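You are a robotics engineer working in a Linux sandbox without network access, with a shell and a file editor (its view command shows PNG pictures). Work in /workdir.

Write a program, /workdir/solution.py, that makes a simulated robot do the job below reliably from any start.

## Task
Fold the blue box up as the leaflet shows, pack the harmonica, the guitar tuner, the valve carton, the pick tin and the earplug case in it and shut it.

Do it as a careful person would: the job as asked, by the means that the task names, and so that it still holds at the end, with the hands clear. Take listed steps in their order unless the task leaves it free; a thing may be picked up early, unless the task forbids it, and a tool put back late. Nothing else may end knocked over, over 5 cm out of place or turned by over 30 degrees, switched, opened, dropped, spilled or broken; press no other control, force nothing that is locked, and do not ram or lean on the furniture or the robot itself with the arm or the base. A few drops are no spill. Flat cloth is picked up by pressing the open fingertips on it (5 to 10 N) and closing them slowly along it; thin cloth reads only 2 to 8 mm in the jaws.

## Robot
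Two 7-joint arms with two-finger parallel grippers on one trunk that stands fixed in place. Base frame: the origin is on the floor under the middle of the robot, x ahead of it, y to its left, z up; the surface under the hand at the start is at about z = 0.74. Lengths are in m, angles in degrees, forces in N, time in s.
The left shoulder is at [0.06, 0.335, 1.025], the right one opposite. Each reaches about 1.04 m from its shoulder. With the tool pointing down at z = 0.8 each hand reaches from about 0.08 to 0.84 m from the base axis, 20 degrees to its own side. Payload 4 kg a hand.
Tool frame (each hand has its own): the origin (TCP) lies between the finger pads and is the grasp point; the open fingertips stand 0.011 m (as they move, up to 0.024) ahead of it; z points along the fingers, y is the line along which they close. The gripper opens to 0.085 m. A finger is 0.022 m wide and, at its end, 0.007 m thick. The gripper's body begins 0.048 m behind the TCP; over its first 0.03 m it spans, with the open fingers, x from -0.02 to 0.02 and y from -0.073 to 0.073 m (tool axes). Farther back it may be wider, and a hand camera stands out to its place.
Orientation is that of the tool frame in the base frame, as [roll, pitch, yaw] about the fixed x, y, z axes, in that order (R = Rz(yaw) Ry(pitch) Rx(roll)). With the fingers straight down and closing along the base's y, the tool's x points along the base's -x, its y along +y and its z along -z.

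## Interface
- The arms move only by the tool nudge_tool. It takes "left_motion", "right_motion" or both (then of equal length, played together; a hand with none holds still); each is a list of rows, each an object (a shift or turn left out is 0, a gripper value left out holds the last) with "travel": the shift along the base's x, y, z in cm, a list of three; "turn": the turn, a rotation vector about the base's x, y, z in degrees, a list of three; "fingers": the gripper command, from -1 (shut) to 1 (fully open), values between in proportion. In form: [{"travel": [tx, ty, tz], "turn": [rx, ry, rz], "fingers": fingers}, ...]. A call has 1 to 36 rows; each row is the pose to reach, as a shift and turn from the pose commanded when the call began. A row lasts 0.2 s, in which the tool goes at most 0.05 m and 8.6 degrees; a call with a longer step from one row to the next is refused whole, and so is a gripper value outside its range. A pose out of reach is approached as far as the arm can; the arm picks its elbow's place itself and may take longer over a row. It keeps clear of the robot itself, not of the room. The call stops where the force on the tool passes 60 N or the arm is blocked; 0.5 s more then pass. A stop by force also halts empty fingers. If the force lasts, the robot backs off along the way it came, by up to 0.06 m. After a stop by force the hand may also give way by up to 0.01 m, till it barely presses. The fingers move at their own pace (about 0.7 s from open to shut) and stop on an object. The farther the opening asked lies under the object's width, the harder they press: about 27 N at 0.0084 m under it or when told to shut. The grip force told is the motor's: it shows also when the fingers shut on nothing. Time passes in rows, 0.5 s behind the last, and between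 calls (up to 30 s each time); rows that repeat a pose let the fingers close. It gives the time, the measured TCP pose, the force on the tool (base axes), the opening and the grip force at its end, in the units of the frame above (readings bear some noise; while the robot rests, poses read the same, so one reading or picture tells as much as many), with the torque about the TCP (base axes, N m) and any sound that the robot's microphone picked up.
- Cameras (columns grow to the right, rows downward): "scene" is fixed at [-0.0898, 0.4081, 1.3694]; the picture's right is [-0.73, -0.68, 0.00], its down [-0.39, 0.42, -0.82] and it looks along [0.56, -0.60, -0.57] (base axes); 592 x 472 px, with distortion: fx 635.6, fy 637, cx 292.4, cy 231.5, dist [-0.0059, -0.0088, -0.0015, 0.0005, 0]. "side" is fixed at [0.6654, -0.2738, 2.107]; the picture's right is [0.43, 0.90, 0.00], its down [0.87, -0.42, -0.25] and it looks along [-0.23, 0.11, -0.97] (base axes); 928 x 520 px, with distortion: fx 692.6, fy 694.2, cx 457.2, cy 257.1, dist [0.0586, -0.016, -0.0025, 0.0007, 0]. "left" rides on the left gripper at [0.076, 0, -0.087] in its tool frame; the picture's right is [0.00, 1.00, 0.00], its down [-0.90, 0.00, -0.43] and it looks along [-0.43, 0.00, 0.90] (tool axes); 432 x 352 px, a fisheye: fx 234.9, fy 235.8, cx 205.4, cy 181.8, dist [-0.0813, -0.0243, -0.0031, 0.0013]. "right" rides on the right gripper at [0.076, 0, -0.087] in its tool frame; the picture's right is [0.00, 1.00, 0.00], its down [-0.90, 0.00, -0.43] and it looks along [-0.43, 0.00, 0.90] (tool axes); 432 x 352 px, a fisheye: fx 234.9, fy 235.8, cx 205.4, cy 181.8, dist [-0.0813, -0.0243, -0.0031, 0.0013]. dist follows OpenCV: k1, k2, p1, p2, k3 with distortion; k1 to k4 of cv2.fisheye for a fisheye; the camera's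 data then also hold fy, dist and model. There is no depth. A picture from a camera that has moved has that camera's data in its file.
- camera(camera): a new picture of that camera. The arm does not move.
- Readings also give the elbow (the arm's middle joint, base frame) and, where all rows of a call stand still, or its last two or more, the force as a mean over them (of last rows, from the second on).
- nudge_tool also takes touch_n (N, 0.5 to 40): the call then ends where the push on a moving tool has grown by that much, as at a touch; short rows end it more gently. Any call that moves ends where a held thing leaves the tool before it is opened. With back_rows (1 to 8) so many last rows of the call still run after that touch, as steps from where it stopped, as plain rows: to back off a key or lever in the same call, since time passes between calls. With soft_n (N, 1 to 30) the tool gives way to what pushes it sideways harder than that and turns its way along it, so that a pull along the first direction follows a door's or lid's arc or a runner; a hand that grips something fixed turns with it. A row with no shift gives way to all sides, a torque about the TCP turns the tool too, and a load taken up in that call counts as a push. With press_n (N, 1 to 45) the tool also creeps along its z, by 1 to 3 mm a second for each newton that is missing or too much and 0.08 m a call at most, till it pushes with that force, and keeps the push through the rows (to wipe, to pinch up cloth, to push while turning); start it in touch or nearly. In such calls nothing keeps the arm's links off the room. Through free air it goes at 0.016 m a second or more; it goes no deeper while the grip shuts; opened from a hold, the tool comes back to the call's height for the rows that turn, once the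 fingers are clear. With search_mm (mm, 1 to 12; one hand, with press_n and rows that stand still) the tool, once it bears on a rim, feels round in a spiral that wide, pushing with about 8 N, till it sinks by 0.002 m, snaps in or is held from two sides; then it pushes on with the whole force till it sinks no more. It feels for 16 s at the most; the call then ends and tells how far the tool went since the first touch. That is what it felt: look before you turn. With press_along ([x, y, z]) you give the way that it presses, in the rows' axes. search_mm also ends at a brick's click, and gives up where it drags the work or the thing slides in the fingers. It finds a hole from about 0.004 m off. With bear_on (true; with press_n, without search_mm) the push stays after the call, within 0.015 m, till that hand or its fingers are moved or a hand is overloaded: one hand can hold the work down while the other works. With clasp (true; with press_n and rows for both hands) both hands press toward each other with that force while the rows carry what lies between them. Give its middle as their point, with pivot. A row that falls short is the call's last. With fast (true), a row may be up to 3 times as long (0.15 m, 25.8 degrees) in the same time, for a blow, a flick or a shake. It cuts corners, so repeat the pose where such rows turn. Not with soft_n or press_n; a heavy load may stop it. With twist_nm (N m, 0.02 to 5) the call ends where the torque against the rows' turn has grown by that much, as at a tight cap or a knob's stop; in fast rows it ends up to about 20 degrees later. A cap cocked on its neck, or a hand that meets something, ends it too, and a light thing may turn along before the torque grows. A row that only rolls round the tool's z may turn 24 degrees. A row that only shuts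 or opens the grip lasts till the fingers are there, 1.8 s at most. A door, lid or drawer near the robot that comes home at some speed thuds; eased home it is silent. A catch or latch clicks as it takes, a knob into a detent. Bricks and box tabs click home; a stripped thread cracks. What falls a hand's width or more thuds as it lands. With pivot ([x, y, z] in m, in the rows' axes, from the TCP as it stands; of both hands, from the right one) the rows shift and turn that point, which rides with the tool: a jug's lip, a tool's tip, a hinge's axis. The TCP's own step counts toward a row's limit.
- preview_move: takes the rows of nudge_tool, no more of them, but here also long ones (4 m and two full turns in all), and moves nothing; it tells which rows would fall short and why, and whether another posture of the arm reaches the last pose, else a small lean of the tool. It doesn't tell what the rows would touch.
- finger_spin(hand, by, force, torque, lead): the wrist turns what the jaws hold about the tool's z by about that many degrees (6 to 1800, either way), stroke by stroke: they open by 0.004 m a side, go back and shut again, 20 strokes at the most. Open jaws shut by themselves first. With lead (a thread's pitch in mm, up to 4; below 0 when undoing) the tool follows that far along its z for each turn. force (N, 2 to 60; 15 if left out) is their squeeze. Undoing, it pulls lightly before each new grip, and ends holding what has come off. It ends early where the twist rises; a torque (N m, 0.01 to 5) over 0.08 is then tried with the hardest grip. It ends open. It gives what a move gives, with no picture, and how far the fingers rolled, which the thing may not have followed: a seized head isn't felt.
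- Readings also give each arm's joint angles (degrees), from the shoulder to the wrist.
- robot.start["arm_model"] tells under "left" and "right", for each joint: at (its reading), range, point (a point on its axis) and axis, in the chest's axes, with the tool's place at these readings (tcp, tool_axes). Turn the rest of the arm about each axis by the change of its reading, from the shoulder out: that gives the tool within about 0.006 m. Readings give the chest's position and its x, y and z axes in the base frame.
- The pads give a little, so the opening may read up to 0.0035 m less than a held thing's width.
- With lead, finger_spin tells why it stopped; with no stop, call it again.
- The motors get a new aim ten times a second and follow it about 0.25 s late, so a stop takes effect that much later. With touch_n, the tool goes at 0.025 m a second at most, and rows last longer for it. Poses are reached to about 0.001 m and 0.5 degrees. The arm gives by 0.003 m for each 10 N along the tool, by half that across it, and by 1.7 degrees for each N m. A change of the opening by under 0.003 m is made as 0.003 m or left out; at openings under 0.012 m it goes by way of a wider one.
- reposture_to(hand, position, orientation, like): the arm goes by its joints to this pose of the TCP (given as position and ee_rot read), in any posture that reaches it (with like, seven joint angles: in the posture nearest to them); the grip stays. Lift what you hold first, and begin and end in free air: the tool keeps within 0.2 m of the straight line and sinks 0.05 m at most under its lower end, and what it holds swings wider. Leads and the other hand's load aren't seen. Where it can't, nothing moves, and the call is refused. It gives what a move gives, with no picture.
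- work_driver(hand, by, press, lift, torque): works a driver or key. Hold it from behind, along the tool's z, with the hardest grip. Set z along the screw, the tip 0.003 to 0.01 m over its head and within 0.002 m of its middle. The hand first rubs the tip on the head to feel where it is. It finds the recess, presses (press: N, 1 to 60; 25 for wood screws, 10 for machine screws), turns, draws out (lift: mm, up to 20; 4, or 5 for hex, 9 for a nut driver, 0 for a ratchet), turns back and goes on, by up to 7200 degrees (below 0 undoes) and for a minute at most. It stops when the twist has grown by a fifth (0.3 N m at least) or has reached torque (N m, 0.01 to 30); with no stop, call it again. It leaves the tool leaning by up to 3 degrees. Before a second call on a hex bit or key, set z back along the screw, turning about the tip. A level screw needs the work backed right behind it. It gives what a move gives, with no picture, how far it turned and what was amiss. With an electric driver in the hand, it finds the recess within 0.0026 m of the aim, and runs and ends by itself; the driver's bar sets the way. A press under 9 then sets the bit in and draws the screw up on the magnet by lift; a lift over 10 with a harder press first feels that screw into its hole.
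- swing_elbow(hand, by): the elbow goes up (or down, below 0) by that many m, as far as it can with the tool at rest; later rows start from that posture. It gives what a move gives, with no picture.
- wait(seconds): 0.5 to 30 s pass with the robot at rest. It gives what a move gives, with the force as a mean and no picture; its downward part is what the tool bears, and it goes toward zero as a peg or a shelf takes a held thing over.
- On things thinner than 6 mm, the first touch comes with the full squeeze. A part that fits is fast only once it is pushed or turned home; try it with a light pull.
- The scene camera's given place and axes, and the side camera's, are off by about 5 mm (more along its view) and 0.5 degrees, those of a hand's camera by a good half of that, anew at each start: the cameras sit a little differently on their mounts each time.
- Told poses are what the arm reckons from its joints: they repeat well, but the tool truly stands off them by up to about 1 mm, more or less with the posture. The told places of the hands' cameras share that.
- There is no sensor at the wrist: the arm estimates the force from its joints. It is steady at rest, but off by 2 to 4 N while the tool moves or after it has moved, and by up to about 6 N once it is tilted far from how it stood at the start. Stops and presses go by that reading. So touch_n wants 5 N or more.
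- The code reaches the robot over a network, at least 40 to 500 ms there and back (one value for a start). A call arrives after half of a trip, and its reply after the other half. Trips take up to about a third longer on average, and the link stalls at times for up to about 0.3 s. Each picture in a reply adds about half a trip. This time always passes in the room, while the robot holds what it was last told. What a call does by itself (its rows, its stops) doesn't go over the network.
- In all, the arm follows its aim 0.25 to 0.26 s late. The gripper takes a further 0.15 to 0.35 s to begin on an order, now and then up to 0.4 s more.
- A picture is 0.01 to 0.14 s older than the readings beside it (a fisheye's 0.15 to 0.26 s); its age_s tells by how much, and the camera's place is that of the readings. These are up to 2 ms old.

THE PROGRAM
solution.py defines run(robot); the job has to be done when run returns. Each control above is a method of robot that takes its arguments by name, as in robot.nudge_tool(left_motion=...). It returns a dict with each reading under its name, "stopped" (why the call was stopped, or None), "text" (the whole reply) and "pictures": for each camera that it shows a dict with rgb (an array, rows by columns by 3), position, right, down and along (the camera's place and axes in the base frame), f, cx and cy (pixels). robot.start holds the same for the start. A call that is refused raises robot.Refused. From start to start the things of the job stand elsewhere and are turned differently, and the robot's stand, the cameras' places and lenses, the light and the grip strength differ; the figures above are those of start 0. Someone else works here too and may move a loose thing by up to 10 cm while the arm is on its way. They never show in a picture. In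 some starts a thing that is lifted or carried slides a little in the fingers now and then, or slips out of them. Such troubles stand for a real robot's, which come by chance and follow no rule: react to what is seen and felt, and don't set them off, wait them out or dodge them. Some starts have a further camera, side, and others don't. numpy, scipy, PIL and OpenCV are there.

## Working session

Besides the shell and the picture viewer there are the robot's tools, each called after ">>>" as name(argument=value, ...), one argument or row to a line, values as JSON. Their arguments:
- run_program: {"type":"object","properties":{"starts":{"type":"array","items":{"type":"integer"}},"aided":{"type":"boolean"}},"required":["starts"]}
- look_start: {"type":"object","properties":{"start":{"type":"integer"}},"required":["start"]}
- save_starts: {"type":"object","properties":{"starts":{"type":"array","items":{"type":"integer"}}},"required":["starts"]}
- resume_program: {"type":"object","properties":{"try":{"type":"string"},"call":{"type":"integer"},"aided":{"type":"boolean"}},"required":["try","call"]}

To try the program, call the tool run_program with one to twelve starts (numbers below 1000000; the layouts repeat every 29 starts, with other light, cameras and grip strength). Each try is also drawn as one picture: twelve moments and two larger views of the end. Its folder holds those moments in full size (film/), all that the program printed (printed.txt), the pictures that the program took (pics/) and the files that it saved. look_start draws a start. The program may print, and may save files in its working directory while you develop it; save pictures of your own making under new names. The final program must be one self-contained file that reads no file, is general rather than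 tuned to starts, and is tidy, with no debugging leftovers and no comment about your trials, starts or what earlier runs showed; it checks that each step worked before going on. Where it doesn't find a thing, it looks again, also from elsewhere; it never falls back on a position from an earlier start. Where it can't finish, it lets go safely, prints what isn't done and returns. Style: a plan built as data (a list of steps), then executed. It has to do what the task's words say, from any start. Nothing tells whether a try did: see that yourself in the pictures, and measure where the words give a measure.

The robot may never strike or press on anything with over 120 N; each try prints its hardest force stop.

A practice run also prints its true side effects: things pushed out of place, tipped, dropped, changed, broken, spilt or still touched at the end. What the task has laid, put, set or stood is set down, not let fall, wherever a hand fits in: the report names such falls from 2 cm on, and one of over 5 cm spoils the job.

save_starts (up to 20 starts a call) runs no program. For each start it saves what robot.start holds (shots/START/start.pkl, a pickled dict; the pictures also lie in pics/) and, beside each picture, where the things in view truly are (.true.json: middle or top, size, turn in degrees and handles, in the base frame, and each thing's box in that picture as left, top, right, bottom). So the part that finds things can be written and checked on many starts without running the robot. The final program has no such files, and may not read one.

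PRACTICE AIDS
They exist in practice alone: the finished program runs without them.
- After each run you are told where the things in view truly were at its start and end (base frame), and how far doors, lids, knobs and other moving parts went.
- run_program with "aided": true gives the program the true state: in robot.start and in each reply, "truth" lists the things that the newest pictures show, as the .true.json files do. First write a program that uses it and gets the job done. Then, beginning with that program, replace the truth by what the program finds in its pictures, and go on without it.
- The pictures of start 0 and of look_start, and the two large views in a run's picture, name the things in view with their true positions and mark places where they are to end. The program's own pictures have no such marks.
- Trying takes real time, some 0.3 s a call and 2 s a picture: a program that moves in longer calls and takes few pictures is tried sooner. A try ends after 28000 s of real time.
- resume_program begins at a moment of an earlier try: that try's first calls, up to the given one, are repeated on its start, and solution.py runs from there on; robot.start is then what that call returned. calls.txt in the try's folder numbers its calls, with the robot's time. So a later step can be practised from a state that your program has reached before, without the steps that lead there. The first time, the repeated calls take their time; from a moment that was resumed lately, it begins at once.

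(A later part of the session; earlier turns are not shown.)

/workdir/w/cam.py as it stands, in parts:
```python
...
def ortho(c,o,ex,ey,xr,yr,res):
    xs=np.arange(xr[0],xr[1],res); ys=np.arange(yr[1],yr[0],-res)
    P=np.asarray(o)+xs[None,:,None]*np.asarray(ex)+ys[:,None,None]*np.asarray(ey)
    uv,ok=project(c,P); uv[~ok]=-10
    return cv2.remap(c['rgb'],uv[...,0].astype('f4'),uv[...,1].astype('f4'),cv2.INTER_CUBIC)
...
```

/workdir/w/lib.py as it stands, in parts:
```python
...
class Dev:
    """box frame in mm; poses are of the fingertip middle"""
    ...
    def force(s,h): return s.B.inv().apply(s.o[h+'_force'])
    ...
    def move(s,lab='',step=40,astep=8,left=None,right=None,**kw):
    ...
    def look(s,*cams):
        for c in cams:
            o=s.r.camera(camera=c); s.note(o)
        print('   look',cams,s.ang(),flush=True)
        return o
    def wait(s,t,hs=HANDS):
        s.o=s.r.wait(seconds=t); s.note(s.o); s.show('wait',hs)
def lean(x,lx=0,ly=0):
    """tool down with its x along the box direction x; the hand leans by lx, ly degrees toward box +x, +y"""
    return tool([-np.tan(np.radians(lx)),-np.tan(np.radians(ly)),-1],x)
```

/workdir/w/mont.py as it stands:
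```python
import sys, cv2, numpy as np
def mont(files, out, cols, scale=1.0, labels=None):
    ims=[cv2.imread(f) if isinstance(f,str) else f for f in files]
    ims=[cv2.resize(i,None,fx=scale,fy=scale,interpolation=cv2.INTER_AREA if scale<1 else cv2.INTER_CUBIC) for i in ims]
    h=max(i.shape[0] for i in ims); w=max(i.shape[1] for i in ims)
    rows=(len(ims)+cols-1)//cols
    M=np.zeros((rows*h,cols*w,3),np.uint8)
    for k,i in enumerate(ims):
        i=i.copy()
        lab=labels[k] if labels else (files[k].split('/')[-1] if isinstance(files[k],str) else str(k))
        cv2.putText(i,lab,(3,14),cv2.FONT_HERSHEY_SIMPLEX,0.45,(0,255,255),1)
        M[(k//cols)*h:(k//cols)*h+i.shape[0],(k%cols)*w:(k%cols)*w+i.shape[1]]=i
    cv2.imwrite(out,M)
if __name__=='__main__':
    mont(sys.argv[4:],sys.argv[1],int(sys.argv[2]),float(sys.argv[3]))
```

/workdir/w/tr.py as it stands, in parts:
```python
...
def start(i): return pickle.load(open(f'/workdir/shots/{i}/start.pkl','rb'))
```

>>> resume_program(
  try="004_start0",
  call=9,
  aided=true,
)

```text
start 0: the program ran to its end; ended at 42 s after 23 calls; force stops 0; side effects: spares box is still touched; spares box right side is still touched; picture: runs/008_start0/film.png
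truly, at the start (base frame, m): blue box middle [0.476, -0.194, 0.741], turned 161.0 degrees; harmonica middle [0.475, 0.194, 0.749], turned -141.0 degrees; blue box inside top [0.475, -0.196, 0.743], turned 161.0 degrees; guitar tuner middle [0.574, 0.054, 0.748], turned -70.0 degrees; valve carton middle [0.4, 0.049, 0.752], turned -171.0 degrees; pick tin middle [0.271, -0.041, 0.749], turned -9.0 degrees; earplug case middle [0.495, 0.074, 0.749], turned 32.0 degrees; blue box back wall middle [0.441, -0.297, 0.741], turned to -0.0 degrees (shut 90.0, open 0.0); blue box left side middle [0.592, -0.233, 0.741], turned to 0.0 degrees (shut 90.0, open 0.0); blue box left back ear middle [0.558, -0.335, 0.741], turned to 0.0 degrees (shut 90.0, open 0.0); blue box right side middle [0.359, -0.155, 0.741], turned to 0.0 degrees (shut 90.0, open 0.0); blue box front wall middle [0.51, -0.091, 0.741], turned to -0.0 degrees (shut 90.0, open 0.0); blue box right back ear middle [0.325, -0.256, 0.741], turned to 0.0 degrees (shut 90.0, open 0.0); blue box lid middle [0.408, -0.394, 0.741], turned to 0.0 degrees (shut 90.0, open 0.0); box leaflet middle [0.752, -0.189, 0.873], turned -95.0 degrees; blue box left front ear middle [0.627, -0.131, 0.741], turned to -0.0 degrees (shut 90.0, open 0.0)
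truly, at the end (base frame, m): blue box middle [0.487, -0.201, 0.741], turned 162.0 degrees; harmonica middle [0.475, 0.194, 0.749], turned -141.0 degrees; blue box inside top [0.487, -0.203, 0.743], turned 162.0 degrees; guitar tuner middle [0.574, 0.054, 0.748], turned -70.0 degrees; valve carton middle [0.4, 0.049, 0.752], turned -171.0 degrees; pick tin middle [0.271, -0.041, 0.749], turned -9.0 degrees; earplug case middle [0.495, 0.074, 0.749], turned 32.0 degrees; blue box right side middle [0.38, -0.167, 0.763], turned to 53.1 degrees (shut 90.0, open 0.0); blue box front wall middle [0.52, -0.098, 0.742], turned to 0.2 degrees (shut 90.0, open 0.0); blue box wall top middle [0.529, -0.069, 0.742], turned to -0.0 degrees (shut 90.0, open 0.0); blue box left side middle [0.605, -0.238, 0.742], turned to 0.1 degrees (shut 90.0, open 0.0); blue box left front ear middle [0.637, -0.136, 0.742], turned to 0.2 degrees (shut 90.0, open 0.0); blue box right front ear middle [0.413, -0.065, 0.763], turned to 0.0 degrees (shut 90.0, open 0.0); blue box right back ear middle [0.348, -0.27, 0.763], turned to 0.2 degrees (shut 90.0, open 0.0); blue box inner wall middle [0.538, -0.041, 0.742], turned to -0.0 degrees (shut 90.0, open 0.0); blue box back wall middle [0.455, -0.304, 0.741], turned to 0.0 degrees (shut 90.0, open 0.0)
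truly, parts that move: blue box back wall turns from 90 (shut) to 0 (open) degrees: -0 at the start, -0 to -0 on the way, 0 at the end; blue box left side turns from 90 (shut) to 0 (open) degrees: 0 at the start, 0 to 0.1 on the way, 0.1 at the end; blue box left back ear turns from 90 (shut) to 0 (open) degrees: 0 at the start, 0 to 0 on the way, 0 at the end; blue box right side turns from 90 (shut) to 0 (open) degrees: 0 at the start, 0 to 53.1 on the way, 53.1 at the end; blue box front wall turns from 90 (shut) to 0 (open) degrees: -0 at the start, -0 to 0.2 on the way, 0.2 at the end; blue box right back ear turns from 90 (shut) to 0 (open) degrees: 0 at the start, 0 to 0.2 on the way, 0.2 at the end; blue box lid turns from 90 (shut) to 0 (open) degrees: 0 at the start, 0 to 0 on the way, 0 at the end; blue box left front ear turns from 90 (shut) to 0 (open) degrees: -0 at the start, -0 to 0.2 on the way, 0.2 at the end
14.9 press l[-42.1 -38.8   1.9] F[13.9 -6.3 31.9] w0.0 box[-2.8  1.2  1. ] 161/0 
--- trial 85 8 -0.6
19.9 pre r[112.   -0.6   2. ] F[1.3 2.4 2.5] w85.3 box[-2.8  1.2  1. ] 161/0 
21.2 pre r[101.    0.    1.7] F[8.7 2.1 0.7] w85.7 box[-6.3  2.1  1. ] 161/0 
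22.0 a3 r[101.1   0.    3.2] F[ 7.5  0.6 -1.6] w85.7 box[-6.3  2.1  1. ] 162/0 rs=1
22.8 a6 r[100.6  -0.    5.7] F[ 7.3  0.7 -2.1] w85.7 box[-6.3  2.1  1. ] 162/0 rs=4
23.6 a9 r[100.4   0.1   8.6] F[ 7.1  1.4 -2.3] w85.7 box[-6.3  2.1  1. ] 162/0 rs=7
24.4 a12 r[99.7  0.3 11.1] F[ 8.2  0.9 -3. ] w85.3 box[-6.3  2.1  1. ] 162/0 rs=10
25.2 a16 r[98.7  0.6 14.2] F[ 8.4  1.3 -4.1] w85.3 box[-6.3  2.1  1. ] 162/0 rs=14
26.0 out r[108.1   0.5  44.1] F[-0.5  2.  -1.9] w85.3 box[-6.3  2.1  1. ] 162/0 
--- trial 0 15 -0.8
30.2 pre r[162.2  -0.2  -0.5] F[ 0.1  1.1 -0.8] w0.0 box[-6.3  2.1  1. ] 162/0 
32.0 pre r[149.1   1.4  -0.4] F[17.6  1.9  6. ] w0.0 box[-11.7   2.4   1. ] 162/0 
32.8 a3 r[148.2   2.   -0. ] F[15.9  0.9 -1.4] w0.0 box[-13.   3.   1.] 162/0 
33.5 a6 r[147.9   2.2   2.3] F[15.2  2.8 -1.6] w0.0 box[-13.   3.   1.] 162/0 rs=3
34.3 a9 r[147.5   2.1   5.7] F[14.3  2.4 -1.3] w0.0 box[-13.   3.   1.] 162/0 rs=7
35.1 a12 r[146.9   2.    7.7] F[15.5  2.5 -1.1] w0.0 box[-13.   3.   1.] 162/0 rs=9
35.9 a16 r[146.2   2.3  11.7] F[14.9  2.7 -0.5] w0.0 box[-13.   3.   1.] 162/0 rs=13
36.9 a22 r[144.8   2.2  16.9] F[15.   2.1 -0.8] w0.0 box[-13.   3.   1.] 162/0 rs=19
37.9 a30 r[141.5   2.3  24.4] F[17.6  4.1  3.2] w0.0 box[-13.   3.   1.] 162/0 rs=28
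39.0 a40 r[135.2   2.   34.2] F[16.5  3.8  6.9] w0.0 box[-13.   3.   1.] 162/0 rs=40
40.2 a50 r[127.2   1.8  41.9] F[11.5  5.8  8.6] w0.0 box[-13.   3.   1.] 162/0 rs=53
   look ('scene', 'right') rs=53
42.1 wait l[-51.8 -38.2   2. ] F[-1.9 -2.4 30.1] w0.0 r[126.9   1.7  42.1] F[11.2  5.8  8.7] w0.0 box[-13.   3.   1.] 162/0 rs=53
```

```bash
cd /workdir/w; tail -2 ../runs/008_start0/calls.txt; cat > ../solution.py <<'EOF'
import sys; sys.path.insert(0,'/workdir/w')
from lib import *
def run(robot):
    d=Dev(robot,[0.4757,-0.194],161.2)
    RR=lean([1,0,0],0,0)
    H=96.6-9
    def fx(a,z): # finger middle x for flap angle a>=90, finger's bottom corner at height z
        t=np.radians(a); return H+11+(z-1.6)/np.tan(t)+1.6/np.sin(t)
    d.move('low',right=[([125,0,36],RR)],step=4)
    d.move('rel',right=[([150,0,36],RR)],step=10)
    for a,z in ((90,38),(105,38),(115,36),(125,33),(135,28),(145,22)):
        d.move(f'a{a}',right=[([fx(90,38),0,38],RR),([fx(a,z),0,z],RR)],step=6)
        d.move('rel',right=[([fx(90,38),0,38],RR),([140,0,38],RR)],step=10)
        if a in (105,145):
            d.wait(5,()); d.wait(20,())
    d.look('scene','right')
EOF
```

```text
31 40.4 s camera
32 42.1 s wait
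```

>>> resume_program(
  try="008_start0",
  call=32,
  aided=true,
)

```text
start 0: the program ran to its end; ended at 125 s after 20 calls; force stops 0; side effects: spares box is still touched; picture: runs/009_start0/film.png
truly, at the start (base frame, m): blue box middle [0.476, -0.194, 0.741], turned 161.0 degrees; harmonica middle [0.475, 0.194, 0.749], turned -141.0 degrees; blue box inside top [0.475, -0.196, 0.743], turned 161.0 degrees; guitar tuner middle [0.574, 0.054, 0.748], turned -70.0 degrees; valve carton middle [0.4, 0.049, 0.752], turned -171.0 degrees; pick tin middle [0.271, -0.041, 0.749], turned -9.0 degrees; earplug case middle [0.495, 0.074, 0.749], turned 32.0 degrees; blue box back wall middle [0.441, -0.297, 0.741], turned to -0.0 degrees (shut 90.0, open 0.0); blue box left side middle [0.592, -0.233, 0.741], turned to 0.0 degrees (shut 90.0, open 0.0); blue box left back ear middle [0.558, -0.335, 0.741], turned to 0.0 degrees (shut 90.0, open 0.0); blue box right side middle [0.359, -0.155, 0.741], turned to 0.0 degrees (shut 90.0, open 0.0); blue box front wall middle [0.51, -0.091, 0.741], turned to -0.0 degrees (shut 90.0, open 0.0); blue box right back ear middle [0.325, -0.256, 0.741], turned to 0.0 degrees (shut 90.0, open 0.0); blue box lid middle [0.408, -0.394, 0.741], turned to 0.0 degrees (shut 90.0, open 0.0); box leaflet middle [0.752, -0.189, 0.873], turned -95.0 degrees; blue box left front ear middle [0.627, -0.131, 0.741], turned to -0.0 degrees (shut 90.0, open 0.0)
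truly, at the end (base frame, m): blue box middle [0.487, -0.201, 0.741], turned 163.0 degrees; harmonica middle [0.475, 0.194, 0.749], turned -141.0 degrees; blue box inside top [0.486, -0.203, 0.743], turned 163.0 degrees; guitar tuner middle [0.574, 0.054, 0.748], turned -70.0 degrees; valve carton middle [0.4, 0.049, 0.752], turned -171.0 degrees; pick tin middle [0.271, -0.041, 0.749], turned -9.0 degrees; earplug case middle [0.495, 0.074, 0.749], turned 32.0 degrees; blue box right side middle [0.372, -0.165, 0.753], turned to 25.6 degrees (shut 90.0, open 0.0); blue box front wall middle [0.519, -0.098, 0.742], turned to 0.2 degrees (shut 90.0, open 0.0); blue box wall top middle [0.528, -0.07, 0.742], turned to -0.0 degrees (shut 90.0, open 0.0); blue box left side middle [0.604, -0.238, 0.742], turned to 0.1 degrees (shut 90.0, open 0.0); blue box left front ear middle [0.637, -0.136, 0.742], turned to 0.2 degrees (shut 90.0, open 0.0); blue box right front ear middle [0.404, -0.063, 0.753], turned to 0.0 degrees (shut 90.0, open 0.0); blue box inner wall middle [0.537, -0.041, 0.742], turned to -0.0 degrees (shut 90.0, open 0.0); blue box right back ear middle [0.34, -0.268, 0.753], turned to 0.2 degrees (shut 90.0, open 0.0); blue box back wall middle [0.454, -0.305, 0.741], turned to 0.0 degrees (shut 90.0, open 0.0)
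truly, parts that move: blue box back wall turns from 90 (shut) to 0 (open) degrees: -0 at the start, -0 to 0.1 on the way, 0 at the end; blue box left side turns from 90 (shut) to 0 (open) degrees: 0 at the start, 0 to 0.1 on the way, 0.1 at the end; blue box left back ear turns from 90 (shut) to 0 (open) degrees: 0 at the start, 0 to 0 on the way, 0 at the end; blue box right side turns from 90 (shut) to 0 (open) degrees: 0 at the start, 0 to 53 on the way, 25.6 at the end; blue box front wall turns from 90 (shut) to 0 (open) degrees: -0 at the start, -0 to 0.2 on the way, 0.2 at the end; blue box right back ear turns from 90 (shut) to 0 (open) degrees: 0 at the start, 0 to 0.2 on the way, 0.2 at the end; blue box lid turns from 90 (shut) to 0 (open) degrees: 0 at the start, 0 to 0 on the way, 0 at the end; blue box left front ear turns from 90 (shut) to 0 (open) degrees: -0 at the start, -0 to 0.2 on the way, 0.2 at the end
43.0 low r[129.7   1.9  39.3] F[22.5  8.4 19.8] w0.0 box[-13.   3.   1.] 162/0 rs=49
44.4 rel r[143.2  -2.6  33.6] F[-0.6  0.8  0. ] w0.0 box[-13.9   2.7   1. ] 162/0 rs=26
47.0 a90 r[93.9 -2.2 35.2] F[1.2 0.8 0.6] w0.0 box[-13.9   2.7   1. ] 162/0 rs=26
48.5 rel r[133.2  -2.4  36. ] F[-0.6  1.7 -0.9] w0.0 box[-13.   3.   1.] 162/0 rs=26
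50.9 a105 r[84.  -2.  34.9] F[ 2.   1.1 -2.2] w0.0 box[-13.   3.   1.] 162/0 rs=26
52.5 rel r[133.9  -2.1  36.2] F[-1.2  1.7 -0.9] w0.0 box[-13.   3.   1.] 162/0 rs=26
58.1 wait box[-13.   3.   1.] 162/0 rs=26
78.7 wait box[-13.   3.   1.] 162/0 rs=26
81.2 a115 r[78.1 -2.5 33.1] F[0.5 2.3 0.1] w0.0 box[-13.   3.   1.] 163/0 rs=26
83.0 rel r[134.4  -1.8  35.2] F[-0.8  0.8  0.2] w0.0 box[-13.   3.   1.] 163/0 rs=26
85.8 a125 r[71.7 -2.6 30.7] F[ 1.3  0.3 -0.1] w0.0 box[-13.   3.   1.] 163/0 rs=26
87.8 rel r[133.7  -1.7  36.4] F[-0.   1.9 -1. ] w0.0 box[-13.   3.   1.] 163/0 rs=26
90.8 a135 r[67.8 -2.4 25.5] F[-0.   0.4 -1.3] w0.0 box[-13.   3.   1.] 163/0 rs=26
92.8 rel r[133.9  -2.   35.7] F[-0.4  0.8 -0.2] w0.0 box[-13.   3.   1.] 163/0 rs=26
96.0 a145 r[65.5 -1.6 19.8] F[ 0.7  2.1 -0.5] w0.0 box[-13.   3.   1.] 163/0 rs=26
98.2 rel r[133.6  -2.3  36.2] F[-0.2  0.3  0.2] w0.0 box[-13.   3.   1.] 163/0 rs=26
103.8 wait box[-13.   3.   1.] 163/0 rs=26
124.3 wait box[-13.   3.   1.] 163/0 rs=26
   look ('scene', 'right') rs=26
```

```bash
cd /workdir/w; cat > ../solution.py <<'EOF'
import sys; sys.path.insert(0,'/workdir/w')
from lib import *
def run(robot):
    d=Dev(robot,[0.4757,-0.194],161.2)
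    RR=lean([1,0,0],0,0)
    H=96.6-13
    def fx(a,z):
        t=np.radians(a); return H+11+(z-1.6)/np.tan(t)+1.6/np.sin(t)
    def arc(a,dz): 
        t=np.radians(a); return ([H+11+53*np.cos(t)+1.6*np.sin(t),0,1.6+53*np.sin(t)-dz],RR)
    d.move('low',right=[([160,0,36],RR),([160,0,12],RR),arc(26,10)],step=10)
    d.move('a60',right=[arc(a,10) for a in (35,45,60)],step=6)
    d.move('a75',right=[arc(a,10) for a in (75,)],step=6)
    for a,z in ((90,42),(105,40),(115,38),(125,33),(135,28),(145,22)):
        d.move(f'a{a}',right=[([fx(90,40),0,40],RR),([fx(a,z),0,z],RR)],step=6)
        d.move('rel',right=[([fx(90,38),0,38],RR),([130,0,36],RR)],step=10)
        if a in (145,):
            d.wait(10,())
    d.look('scene','right')
EOF
```

```text
(no output)
```

>>> resume_program(
  try="009_start0",
  call=34,
  aided=true,
)

```text
start 0: the program ran to its end; ended at 86 s after 18 calls; force stops 0; side effects: spares box is still touched; picture: runs/010_start0/film.png
truly, at the start (base frame, m): blue box middle [0.476, -0.194, 0.741], turned 161.0 degrees; harmonica middle [0.475, 0.194, 0.749], turned -141.0 degrees; blue box inside top [0.475, -0.196, 0.743], turned 161.0 degrees; guitar tuner middle [0.574, 0.054, 0.748], turned -70.0 degrees; valve carton middle [0.4, 0.049, 0.752], turned -171.0 degrees; pick tin middle [0.271, -0.041, 0.749], turned -9.0 degrees; earplug case middle [0.495, 0.074, 0.749], turned 32.0 degrees; blue box back wall middle [0.441, -0.297, 0.741], turned to -0.0 degrees (shut 90.0, open 0.0); blue box left side middle [0.592, -0.233, 0.741], turned to 0.0 degrees (shut 90.0, open 0.0); blue box left back ear middle [0.558, -0.335, 0.741], turned to 0.0 degrees (shut 90.0, open 0.0); blue box right side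 middle [0.359, -0.155, 0.741], turned to 0.0 degrees (shut 90.0, open 0.0); blue box front wall middle [0.51, -0.091, 0.741], turned to -0.0 degrees (shut 90.0, open 0.0); blue box right back ear middle [0.325, -0.256, 0.741], turned to 0.0 degrees (shut 90.0, open 0.0); blue box lid middle [0.408, -0.394, 0.741], turned to 0.0 degrees (shut 90.0, open 0.0); box leaflet middle [0.752, -0.189, 0.873], turned -95.0 degrees; blue box left front ear middle [0.627, -0.131, 0.741], turned to -0.0 degrees (shut 90.0, open 0.0)
truly, at the end (base frame, m): blue box middle [0.487, -0.201, 0.741], turned 163.0 degrees; harmonica middle [0.475, 0.194, 0.749], turned -141.0 degrees; blue box inside top [0.487, -0.203, 0.743], turned 163.0 degrees; guitar tuner middle [0.574, 0.054, 0.748], turned -70.0 degrees; valve carton middle [0.4, 0.049, 0.752], turned -171.0 degrees; pick tin middle [0.271, -0.041, 0.749], turned -9.0 degrees; earplug case middle [0.495, 0.074, 0.749], turned 32.0 degrees; blue box right side middle [0.387, -0.17, 0.767], turned to 70.4 degrees (shut 90.0, open 0.0); blue box front wall middle [0.52, -0.098, 0.742], turned to 0.1 degrees (shut 90.0, open 0.0); blue box wall top middle [0.529, -0.069, 0.742], turned to -0.0 degrees (shut 90.0, open 0.0); blue box left side middle [0.605, -0.238, 0.742], turned to 0.1 degrees (shut 90.0, open 0.0); blue box left front ear middle [0.637, -0.136, 0.742], turned to 0.2 degrees (shut 90.0, open 0.0); blue box right front ear middle [0.419, -0.067, 0.766], turned to -1.0 degrees (shut 90.0, open 0.0); blue box right back ear middle [0.354, -0.272, 0.766], turned to -0.9 degrees (shut 90.0, open 0.0); blue box inner wall middle [0.538, -0.041, 0.742], turned to -0.0 degrees (shut 90.0, open 0.0); blue box back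 wall middle [0.455, -0.305, 0.741], turned to 0.0 degrees (shut 90.0, open 0.0)
truly, parts that move: blue box back wall turns from 90 (shut) to 0 (open) degrees: -0 at the start, -0 to 0.1 on the way, 0 at the end; blue box left side turns from 90 (shut) to 0 (open) degrees: 0 at the start, 0 to 0.1 on the way, 0.1 at the end; blue box left back ear turns from 90 (shut) to 0 (open) degrees: 0 at the start, 0 to 0 on the way, 0 at the end; blue box right side turns from 90 (shut) to 0 (open) degrees: 0 at the start, 0 to 136.7 on the way, 70.4 at the end; blue box front wall turns from 90 (shut) to 0 (open) degrees: -0 at the start, -0 to 0.2 on the way, 0.1 at the end; blue box right back ear turns from 90 (shut) to 0 (open) degrees: 0 at the start, -3.3 to 0.2 on the way, -0.9 at the end; blue box lid turns from 90 (shut) to 0 (open) degrees: 0 at the start, 0 to 0 on the way, 0 at the end; blue box left front ear turns from 90 (shut) to 0 (open) degrees: -0 at the start, -0 to 0.2 on the way, 0.2 at the end
46.4 low r[143.1  -0.   14.7] F[0.6 2.  0.2] w0.0 box[-13.9   2.7   1. ] 162/0 rs=26
48.3 a60 r[125.5   0.7  38.2] F[ 6.3 -0.1  1.1] w0.0 box[-13.9   2.7   1. ] 162/0 rs=56
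49.5 a75 r[111.4   0.   43.8] F[4.9 1.5 2.2] w0.0 box[-13.9   2.7   1. ] 162/0 rs=73
50.9 a90 r[97.2  0.6 41.7] F[ 4.7  1.1 -1.7] w0.0 box[-13.9   2.7   1. ] 162/0 rs=89
52.5 rel r[130.2   0.3  36.3] F[-0.7  2.3 -0.8] w0.0 box[-13.   3.   1.] 162/0 rs=49
54.7 a105 r[87.9  0.2 39.9] F[ 4.8 -1.   1.2] w0.0 box[-13.   3.   1.] 162/0 rs=102
56.5 rel r[130.3   0.7  36.6] F[-0.7  2.2 -0.8] w0.0 box[-13.   3.   1.] 162/0 rs=50
58.8 a115 r[80.9  0.5 38. ] F[ 3.3  0.4 -0.2] w0.0 box[-13.   3.   1.] 162/0 rs=112
60.6 rel r[130.3   0.3  36.4] F[-1.1  0.7 -1. ] w0.0 box[-13.   3.   1.] 162/0 rs=55
63.2 a125 r[76.  -0.2 33.5] F[ 4.  -0.3  0.1] w0.0 box[-13.   3.   1.] 162/0 rs=122
65.2 rel r[130.3   0.5  35.7] F[-0.2  0.8 -1.5] w0.0 box[-13.   3.   1.] 162/0 rs=60
68.0 a135 r[71.9  0.  28.4] F[4.3 0.1 2.4] w0.0 box[-13.   3.   1.] 162/0 rs=132
69.9 rel r[130.3   0.4  36.2] F[ 0.4  1.7 -0.9] w0.0 box[-13.   3.   1.] 162/0 rs=66
72.9 a145 r[71.5 -0.1 24.1] F[8.3 0.9 5.3] w0.0 box[-13.   3.   1.] 162/0 rbe=-3 rfe=-3 rs=137
75.1 rel r[130.4   0.4  36. ] F[ 0.1  0.7 -0.8] w0.0 box[-13.   3.   1.] 162/0 rbe=-1 rfe=-1 rs=70
85.7 wait box[-13.   3.   1.] 163/0 rbe=-1 rfe=-1 rs=70
   look ('scene', 'right') rbe=-1 rfe=-1 rs=70
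```

```bash
cd /workdir/w; tail -1 ../runs/010_start0/calls.txt; cat > ../solution.py <<'EOF'
import sys; sys.path.insert(0,'/workdir/w')
from lib import *
def run(robot):
    d=Dev(robot,[0.4757,-0.194],161.2)
    RR=lean([1,0,0],0,0)
    H=96.6-13
    def arc(a,r=43): 
        t=np.radians(a); return ([H+11+r*np.cos(t)+1.6*np.sin(t),0,1.6+r*np.sin(t)-1.6*np.cos(t)],RR)
    d.move('go',right=[arc(a) for a in (90,105,120,135)],step=6)
    for a in (140,145,150,160,170):
        d.move(f'a{a}',right=[arc(a)],step=6)
        if np.linalg.norm(d.force('right'))>22: break
    d.look('scene','side','left')
    d.move('rel',right=[arc(135),arc(110),arc(90),([130,0,36],RR)],step=10)
    d.look('scene','right')
EOF
```

```text
52 85.9 s camera
```

>>> resume_program(
  try="010_start0",
  call=50,
  aided=true,
)

```text
start 0: the program ran to its end; ended at 96 s after 12 calls; force stops 0; side effects: spares box is still touched; picture: runs/011_start0/film.png
truly, at the start (base frame, m): blue box middle [0.476, -0.194, 0.741], turned 161.0 degrees; harmonica middle [0.475, 0.194, 0.749], turned -141.0 degrees; blue box inside top [0.475, -0.196, 0.743], turned 161.0 degrees; guitar tuner middle [0.574, 0.054, 0.748], turned -70.0 degrees; valve carton middle [0.4, 0.049, 0.752], turned -171.0 degrees; pick tin middle [0.271, -0.041, 0.749], turned -9.0 degrees; earplug case middle [0.495, 0.074, 0.749], turned 32.0 degrees; blue box back wall middle [0.441, -0.297, 0.741], turned to -0.0 degrees (shut 90.0, open 0.0); blue box left side middle [0.592, -0.233, 0.741], turned to 0.0 degrees (shut 90.0, open 0.0); blue box left back ear middle [0.558, -0.335, 0.741], turned to 0.0 degrees (shut 90.0, open 0.0); blue box right side middle [0.359, -0.155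, 0.741], turned to 0.0 degrees (shut 90.0, open 0.0); blue box front wall middle [0.51, -0.091, 0.741], turned to -0.0 degrees (shut 90.0, open 0.0); blue box right back ear middle [0.325, -0.256, 0.741], turned to 0.0 degrees (shut 90.0, open 0.0); blue box lid middle [0.408, -0.394, 0.741], turned to 0.0 degrees (shut 90.0, open 0.0); box leaflet middle [0.752, -0.189, 0.873], turned -95.0 degrees; blue box left front ear middle [0.627, -0.131, 0.741], turned to -0.0 degrees (shut 90.0, open 0.0)
truly, at the end (base frame, m): blue box middle [0.487, -0.201, 0.741], turned 163.0 degrees; harmonica middle [0.475, 0.194, 0.749], turned -141.0 degrees; blue box inside top [0.487, -0.203, 0.743], turned 163.0 degrees; guitar tuner middle [0.574, 0.054, 0.748], turned -70.0 degrees; valve carton middle [0.4, 0.049, 0.752], turned -171.0 degrees; pick tin middle [0.271, -0.041, 0.749], turned -9.0 degrees; earplug case middle [0.495, 0.074, 0.749], turned 32.0 degrees; blue box right side middle [0.394, -0.172, 0.768], turned to 87.0 degrees (shut 90.0, open 0.0); blue box front wall middle [0.52, -0.098, 0.742], turned to 0.1 degrees (shut 90.0, open 0.0); blue box wall top middle [0.529, -0.07, 0.742], turned to -0.0 degrees (shut 90.0, open 0.0); blue box left side middle [0.605, -0.238, 0.742], turned to 0.1 degrees (shut 90.0, open 0.0); blue box left front ear middle [0.637, -0.136, 0.742], turned to 0.2 degrees (shut 90.0, open 0.0); blue box right front ear middle [0.408, -0.069, 0.767], turned to -35.8 degrees (shut 90.0, open 0.0); blue box right back ear middle [0.347, -0.264, 0.767], turned to -35.8 degrees (shut 90.0, open 0.0); blue box inner wall middle [0.538, -0.041, 0.742], turned to -0.0 degrees (shut 90.0, open 0.0); blue box back wall middle [0.455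, -0.305, 0.741], turned to 0.0 degrees (shut 90.0, open 0.0)
truly, parts that move: blue box back wall turns from 90 (shut) to 0 (open) degrees: -0 at the start, -0 to 0.1 on the way, 0 at the end; blue box left side turns from 90 (shut) to 0 (open) degrees: 0 at the start, 0 to 0.1 on the way, 0.1 at the end; blue box left back ear turns from 90 (shut) to 0 (open) degrees: 0 at the start, 0 to 0 on the way, 0 at the end; blue box right side turns from 90 (shut) to 0 (open) degrees: 0 at the start, 0 to 160.4 on the way, 87 at the end; blue box front wall turns from 90 (shut) to 0 (open) degrees: -0 at the start, -0 to 0.2 on the way, 0.1 at the end; blue box right back ear turns from 90 (shut) to 0 (open) degrees: 0 at the start, -75.7 to 0.2 on the way, -35.8 at the end; blue box lid turns from 90 (shut) to 0 (open) degrees: 0 at the start, 0 to 0 on the way, 0 at the end; blue box left front ear turns from 90 (shut) to 0 (open) degrees: -0 at the start, -0 to 0.2 on the way, 0.2 at the end
88.7 go r[65.7 -0.  34. ] F[ 2.9  1.1 -0.5] w0.0 box[-13.   3.   1.] 163/0 rbe=-1 rfe=-1 rs=133
89.5 a140 r[63.8 -0.  32.2] F[5.1 0.8 1.3] w0.0 box[-13.   3.   1.] 163/0 rbe=-3 rfe=-3 rs=136
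90.2 a145 r[62.  -0.2 30.3] F[6.  0.9 5. ] w0.0 box[-13.   3.   1.] 163/0 rbe=-8 rfe=-8 rs=139
91.0 a150 r[60.1 -0.1 28.1] F[7.1 1.5 8.8] w0.0 box[-13.   3.   1.] 163/0 rbe=-17 rfe=-17 rs=143
92.0 a160 r[57.9 -0.3 24.4] F[10.1  2.5 14.7] w0.0 box[-13.   3.   1.] 163/0 rbe=-31 rfe=-31 rs=148
93.0 a170 r[53.5 -0.5 16.8] F[ 7.1  1.1 13.5] w0.0 box[-13.   3.   1.] 163/0 rbe=-73 rfe=-74 rs=160
   look ('scene', 'side', 'left') rbe=-76 rfe=-76 rs=160
96.2 rel r[129.4   0.7  36.6] F[ 0.1  1.4 -0.6] w0.0 box[-13.   3.   1.] 163/0 rbe=-36 rfe=-36 rs=87
   look ('scene', 'right') rbe=-36 rfe=-36 rs=87
```

```bash
cd /workdir/w; cat > ../solution.py <<'EOF'
import sys; sys.path.insert(0,'/workdir/w')
from lib import *
def run(robot):
    d=Dev(robot,[0.4757,-0.194],161.2)
    RR=lean([1,0,0],0,0)
    H=96.6-13
    def arc(a,r=43): 
        t=np.radians(a); return ([H+11+r*np.cos(t)+1.6*np.sin(t),0,1.6+r*np.sin(t)-1.6*np.cos(t)],RR)
    for hold in (0,0,0,5,20,30):
        d.move('go',right=[arc(a) for a in (90,105,120,138)],step=10)
        if hold: d.wait(hold,('right',))
        d.move('rel',right=[arc(110),arc(90),([130,0,36],RR)],step=15)
    d.wait(30,())
EOF
ls ../runs/011_start0/pics; python3 mont.py a.png 2 1.0 $(ls ../runs/011_start0/pics/*png | tail -5 | head -4)
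```

```text
075_scene.json
075_scene.png
076_side.json
076_side.png
077_left.json
077_left.png
079_scene.json
079_scene.png
080_right.json
080_right.png
```

>>> resume_program(
  try="010_start0",
  call=50,
  aided=true,
)

```text
start 0: the program ran to its end; ended at 199 s after 16 calls; force stops 0; side effects: spares box is still touched; picture: runs/012_start0/film.png
truly, at the start (base frame, m): blue box middle [0.476, -0.194, 0.741], turned 161.0 degrees; harmonica middle [0.475, 0.194, 0.749], turned -141.0 degrees; blue box inside top [0.475, -0.196, 0.743], turned 161.0 degrees; guitar tuner middle [0.574, 0.054, 0.748], turned -70.0 degrees; valve carton middle [0.4, 0.049, 0.752], turned -171.0 degrees; pick tin middle [0.271, -0.041, 0.749], turned -9.0 degrees; earplug case middle [0.495, 0.074, 0.749], turned 32.0 degrees; blue box back wall middle [0.441, -0.297, 0.741], turned to -0.0 degrees (shut 90.0, open 0.0); blue box left side middle [0.592, -0.233, 0.741], turned to 0.0 degrees (shut 90.0, open 0.0); blue box left back ear middle [0.558, -0.335, 0.741], turned to 0.0 degrees (shut 90.0, open 0.0); blue box right side middle [0.359, -0.155, 0.741], turned to 0.0 degrees (shut 90.0, open 0.0); blue box front wall middle [0.51, -0.091, 0.741], turned to -0.0 degrees (shut 90.0, open 0.0); blue box right back ear middle [0.325, -0.256, 0.741], turned to 0.0 degrees (shut 90.0, open 0.0); blue box lid middle [0.408, -0.394, 0.741], turned to 0.0 degrees (shut 90.0, open 0.0); box leaflet middle [0.752, -0.189, 0.873], turned -95.0 degrees; blue box left front ear middle [0.627, -0.131, 0.741], turned to -0.0 degrees (shut 90.0, open 0.0)
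truly, at the end (base frame, m): blue box middle [0.487, -0.202, 0.741], turned 163.0 degrees; harmonica middle [0.475, 0.194, 0.749], turned -141.0 degrees; blue box inside top [0.487, -0.203, 0.743], turned 163.0 degrees; guitar tuner middle [0.574, 0.054, 0.748], turned -70.0 degrees; valve carton middle [0.4, 0.049, 0.752], turned -171.0 degrees; pick tin middle [0.271, -0.041, 0.749], turned -9.0 degrees; earplug case middle [0.495, 0.074, 0.749], turned 32.0 degrees; blue box right side middle [0.391, -0.172, 0.768], turned to 80.1 degrees (shut 90.0, open 0.0); blue box front wall middle [0.519, -0.098, 0.742], turned to 0.1 degrees (shut 90.0, open 0.0); blue box wall top middle [0.528, -0.07, 0.742], turned to -0.0 degrees (shut 90.0, open 0.0); blue box left side middle [0.605, -0.238, 0.742], turned to 0.1 degrees (shut 90.0, open 0.0); blue box left front ear middle [0.637, -0.136, 0.742], turned to 0.2 degrees (shut 90.0, open 0.0); blue box right front ear middle [0.422, -0.069, 0.767], turned to -1.2 degrees (shut 90.0, open 0.0); blue box inner wall middle [0.537, -0.042, 0.742], turned to -0.0 degrees (shut 90.0, open 0.0); blue box right back ear middle [0.358, -0.274, 0.767], turned to -1.2 degrees (shut 90.0, open 0.0); blue box back wall middle [0.455, -0.305, 0.741], turned to 0.0 degrees (shut 90.0, open 0.0)
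truly, parts that move: blue box back wall turns from 90 (shut) to 0 (open) degrees: -0 at the start, -0 to -0 on the way, 0 at the end; blue box left side turns from 90 (shut) to 0 (open) degrees: 0 at the start, 0 to 0.1 on the way, 0.1 at the end; blue box left back ear turns from 90 (shut) to 0 (open) degrees: 0 at the start, 0 to 0 on the way, 0 at the end; blue box right side turns from 90 (shut) to 0 (open) degrees: 0 at the start, 0 to 135.7 on the way, 80.1 at the end; blue box front wall turns from 90 (shut) to 0 (open) degrees: -0 at the start, -0 to 0.1 on the way, 0.1 at the end; blue box right back ear turns from 90 (shut) to 0 (open) degrees: 0 at the start, -2.5 to 0 on the way, -1.2 at the end; blue box lid turns from 90 (shut) to 0 (open) degrees: 0 at the start, 0 to 0 on the way, 0 at the end; blue box left front ear turns from 90 (shut) to 0 (open) degrees: -0 at the start, -0 to 0.2 on the way, 0.2 at the end
88.3 go r[64.7 -0.1 32.5] F[5.  1.6 2.8] w0.0 box[-13.   3.   1.] 163/0 rbe=-2 rfe=-2 rs=135
90.0 rel r[130.2   0.2  36.4] F[ 0.8  1.  -0.4] w0.0 box[-13.   3.   1.] 163/0 rbe=-1 rfe=-1 rs=72
92.6 go r[64.6 -0.1 32.6] F[ 3.6 -2.5  2. ] w0.0 box[-13.   3.   1.] 163/0 rbe=-2 rfe=-2 rs=135
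94.4 rel r[129.9   0.7  36.5] F[0.7 1.1 0.4] w0.0 box[-13.   3.   1.] 163/0 rbe=-1 rfe=-1 rs=74
97.0 go r[64.3 -0.  32.5] F[3.2 0.3 3. ] w0.0 box[-13.   3.   1.] 163/0 rbe=-2 rfe=-2 rs=136
98.8 rel r[129.6   0.1  36.1] F[ 0.6  0.8 -1.2] w0.0 box[-13.   3.   1.] 163/0 rbe=-1 rfe=-1 rs=75
101.4 go r[64.5 -0.1 32.6] F[ 5.1 -1.6  1.8] w0.0 box[-13.   3.   1.] 163/0 rbe=-2 rfe=-2 rs=135
107.0 wait r[64.5  0.  32.6] F[ 5.  -1.7  1.4] w0.0 box[-13.   3.   1.] 163/0 rbe=-2 rfe=-2 rs=135
108.8 rel r[130.3   0.4  36.6] F[ 0.1  1.7 -1.1] w0.0 box[-13.   3.   1.] 163/0 rbe=-1 rfe=-1 rs=79
111.3 go r[64.5  0.2 32.3] F[4.1 0.3 2.4] w0.0 box[-13.   3.   1.] 163/0 rbe=-2 rfe=-2 rs=136
131.9 wait r[64.4  0.3 32.3] F[4.  0.2 2.3] w0.0 box[-13.   3.   1.] 163/0 rbe=-2 rfe=-2 rs=136
133.7 rel r[130.    0.6  36.1] F[ 0.2  1.6 -0.4] w0.0 box[-13.   3.   1.] 163/0 rbe=-1 rfe=-1 rs=80
136.3 go r[64.4 -0.3 32.5] F[ 3.6 -0.3  2.7] w0.0 box[-13.   3.   1.] 163/0 rbe=-2 rfe=-2 rs=136
166.9 wait r[64.3 -0.  32.4] F[3.4 0.1 2.2] w0.0 box[-13.3   3.9   1. ] 163/0 rbe=-2 rfe=-2 rs=136
168.6 rel r[130.    0.1  36.2] F[-1.   0.7  1.4] w0.0 box[-13.3   3.9   1. ] 163/0 rbe=-1 rfe=-1 rs=80
199.2 wait box[-13.3   3.9   1. ] 163/0 rbe=-1 rfe=-1 rs=80
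```

View /workdir/w/a.png

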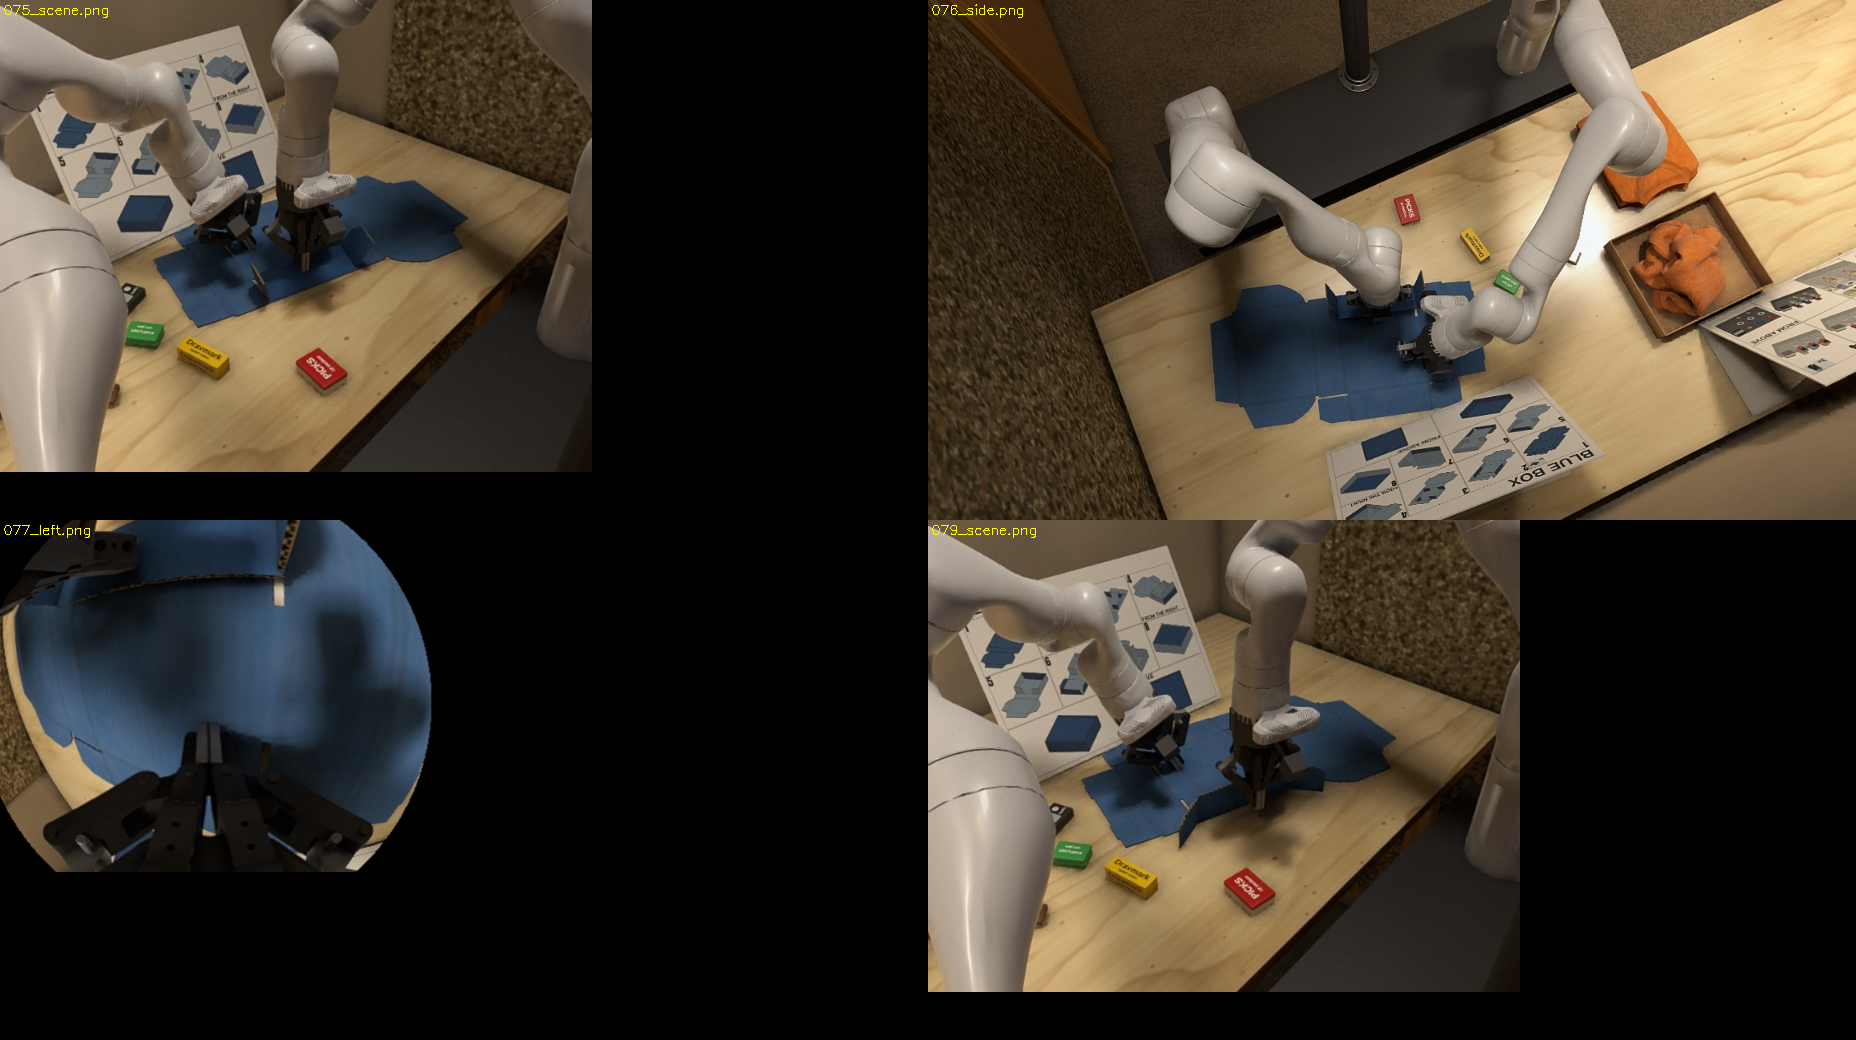

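```bash
cd /workdir/w; python3 - <<'EOF'
from cam import *; from mont import *; from tr import *
ims=[]
for i in range(29):
    s=start(i); res=0.003
    st=[]
    for c in ['scene','side','right','left']:
        im=ortho(s['pictures'][c],[0,0,0.74],[0,-1,0],[1,0,0],(-0.42,0.72),(0.1,0.95),res).astype(float)
        st.append(im)
    # prefer right cam where it is bright, else side, else scene
    out=st[1].copy()
    def score(a):
        r,g,b=a[...,0],a[...,1],a[...,2]; t=r+g+b+1
        return ((b/t>0.4)&(t>60))|((r/t>0.37)&(b/t<0.28)&(t>200))
    for a in (st[0],st[3],st[2]):
        m=score(a)&~score(out); out[m]=a[m]
    im=out.astype('u1')[:,:,::-1].copy()
    for x in (0.2,0.3,0.4,0.5,0.6,0.7,0.8): cv2.line(im,(0,int((0.95-x)/res)),(8,int((0.95-x)/res)),(255,255,255))
    cv2.circle(im,(int((0.335+0.42)/res),int((0.95-0.06)/res)),int(0.25/res),(0,0,255)); cv2.circle(im,(int((0.335+0.42)/res),int((0.95-0.06)/res)),int(0.72/res),(0,0,255))
    cv2.circle(im,(int((-0.335+0.42)/res),int((0.95-0.06)/res)),int(0.72/res),(0,255,0))
    ims.append(im)
mont(ims,'a.png',5)
EOF
```

```text
(no output)
```

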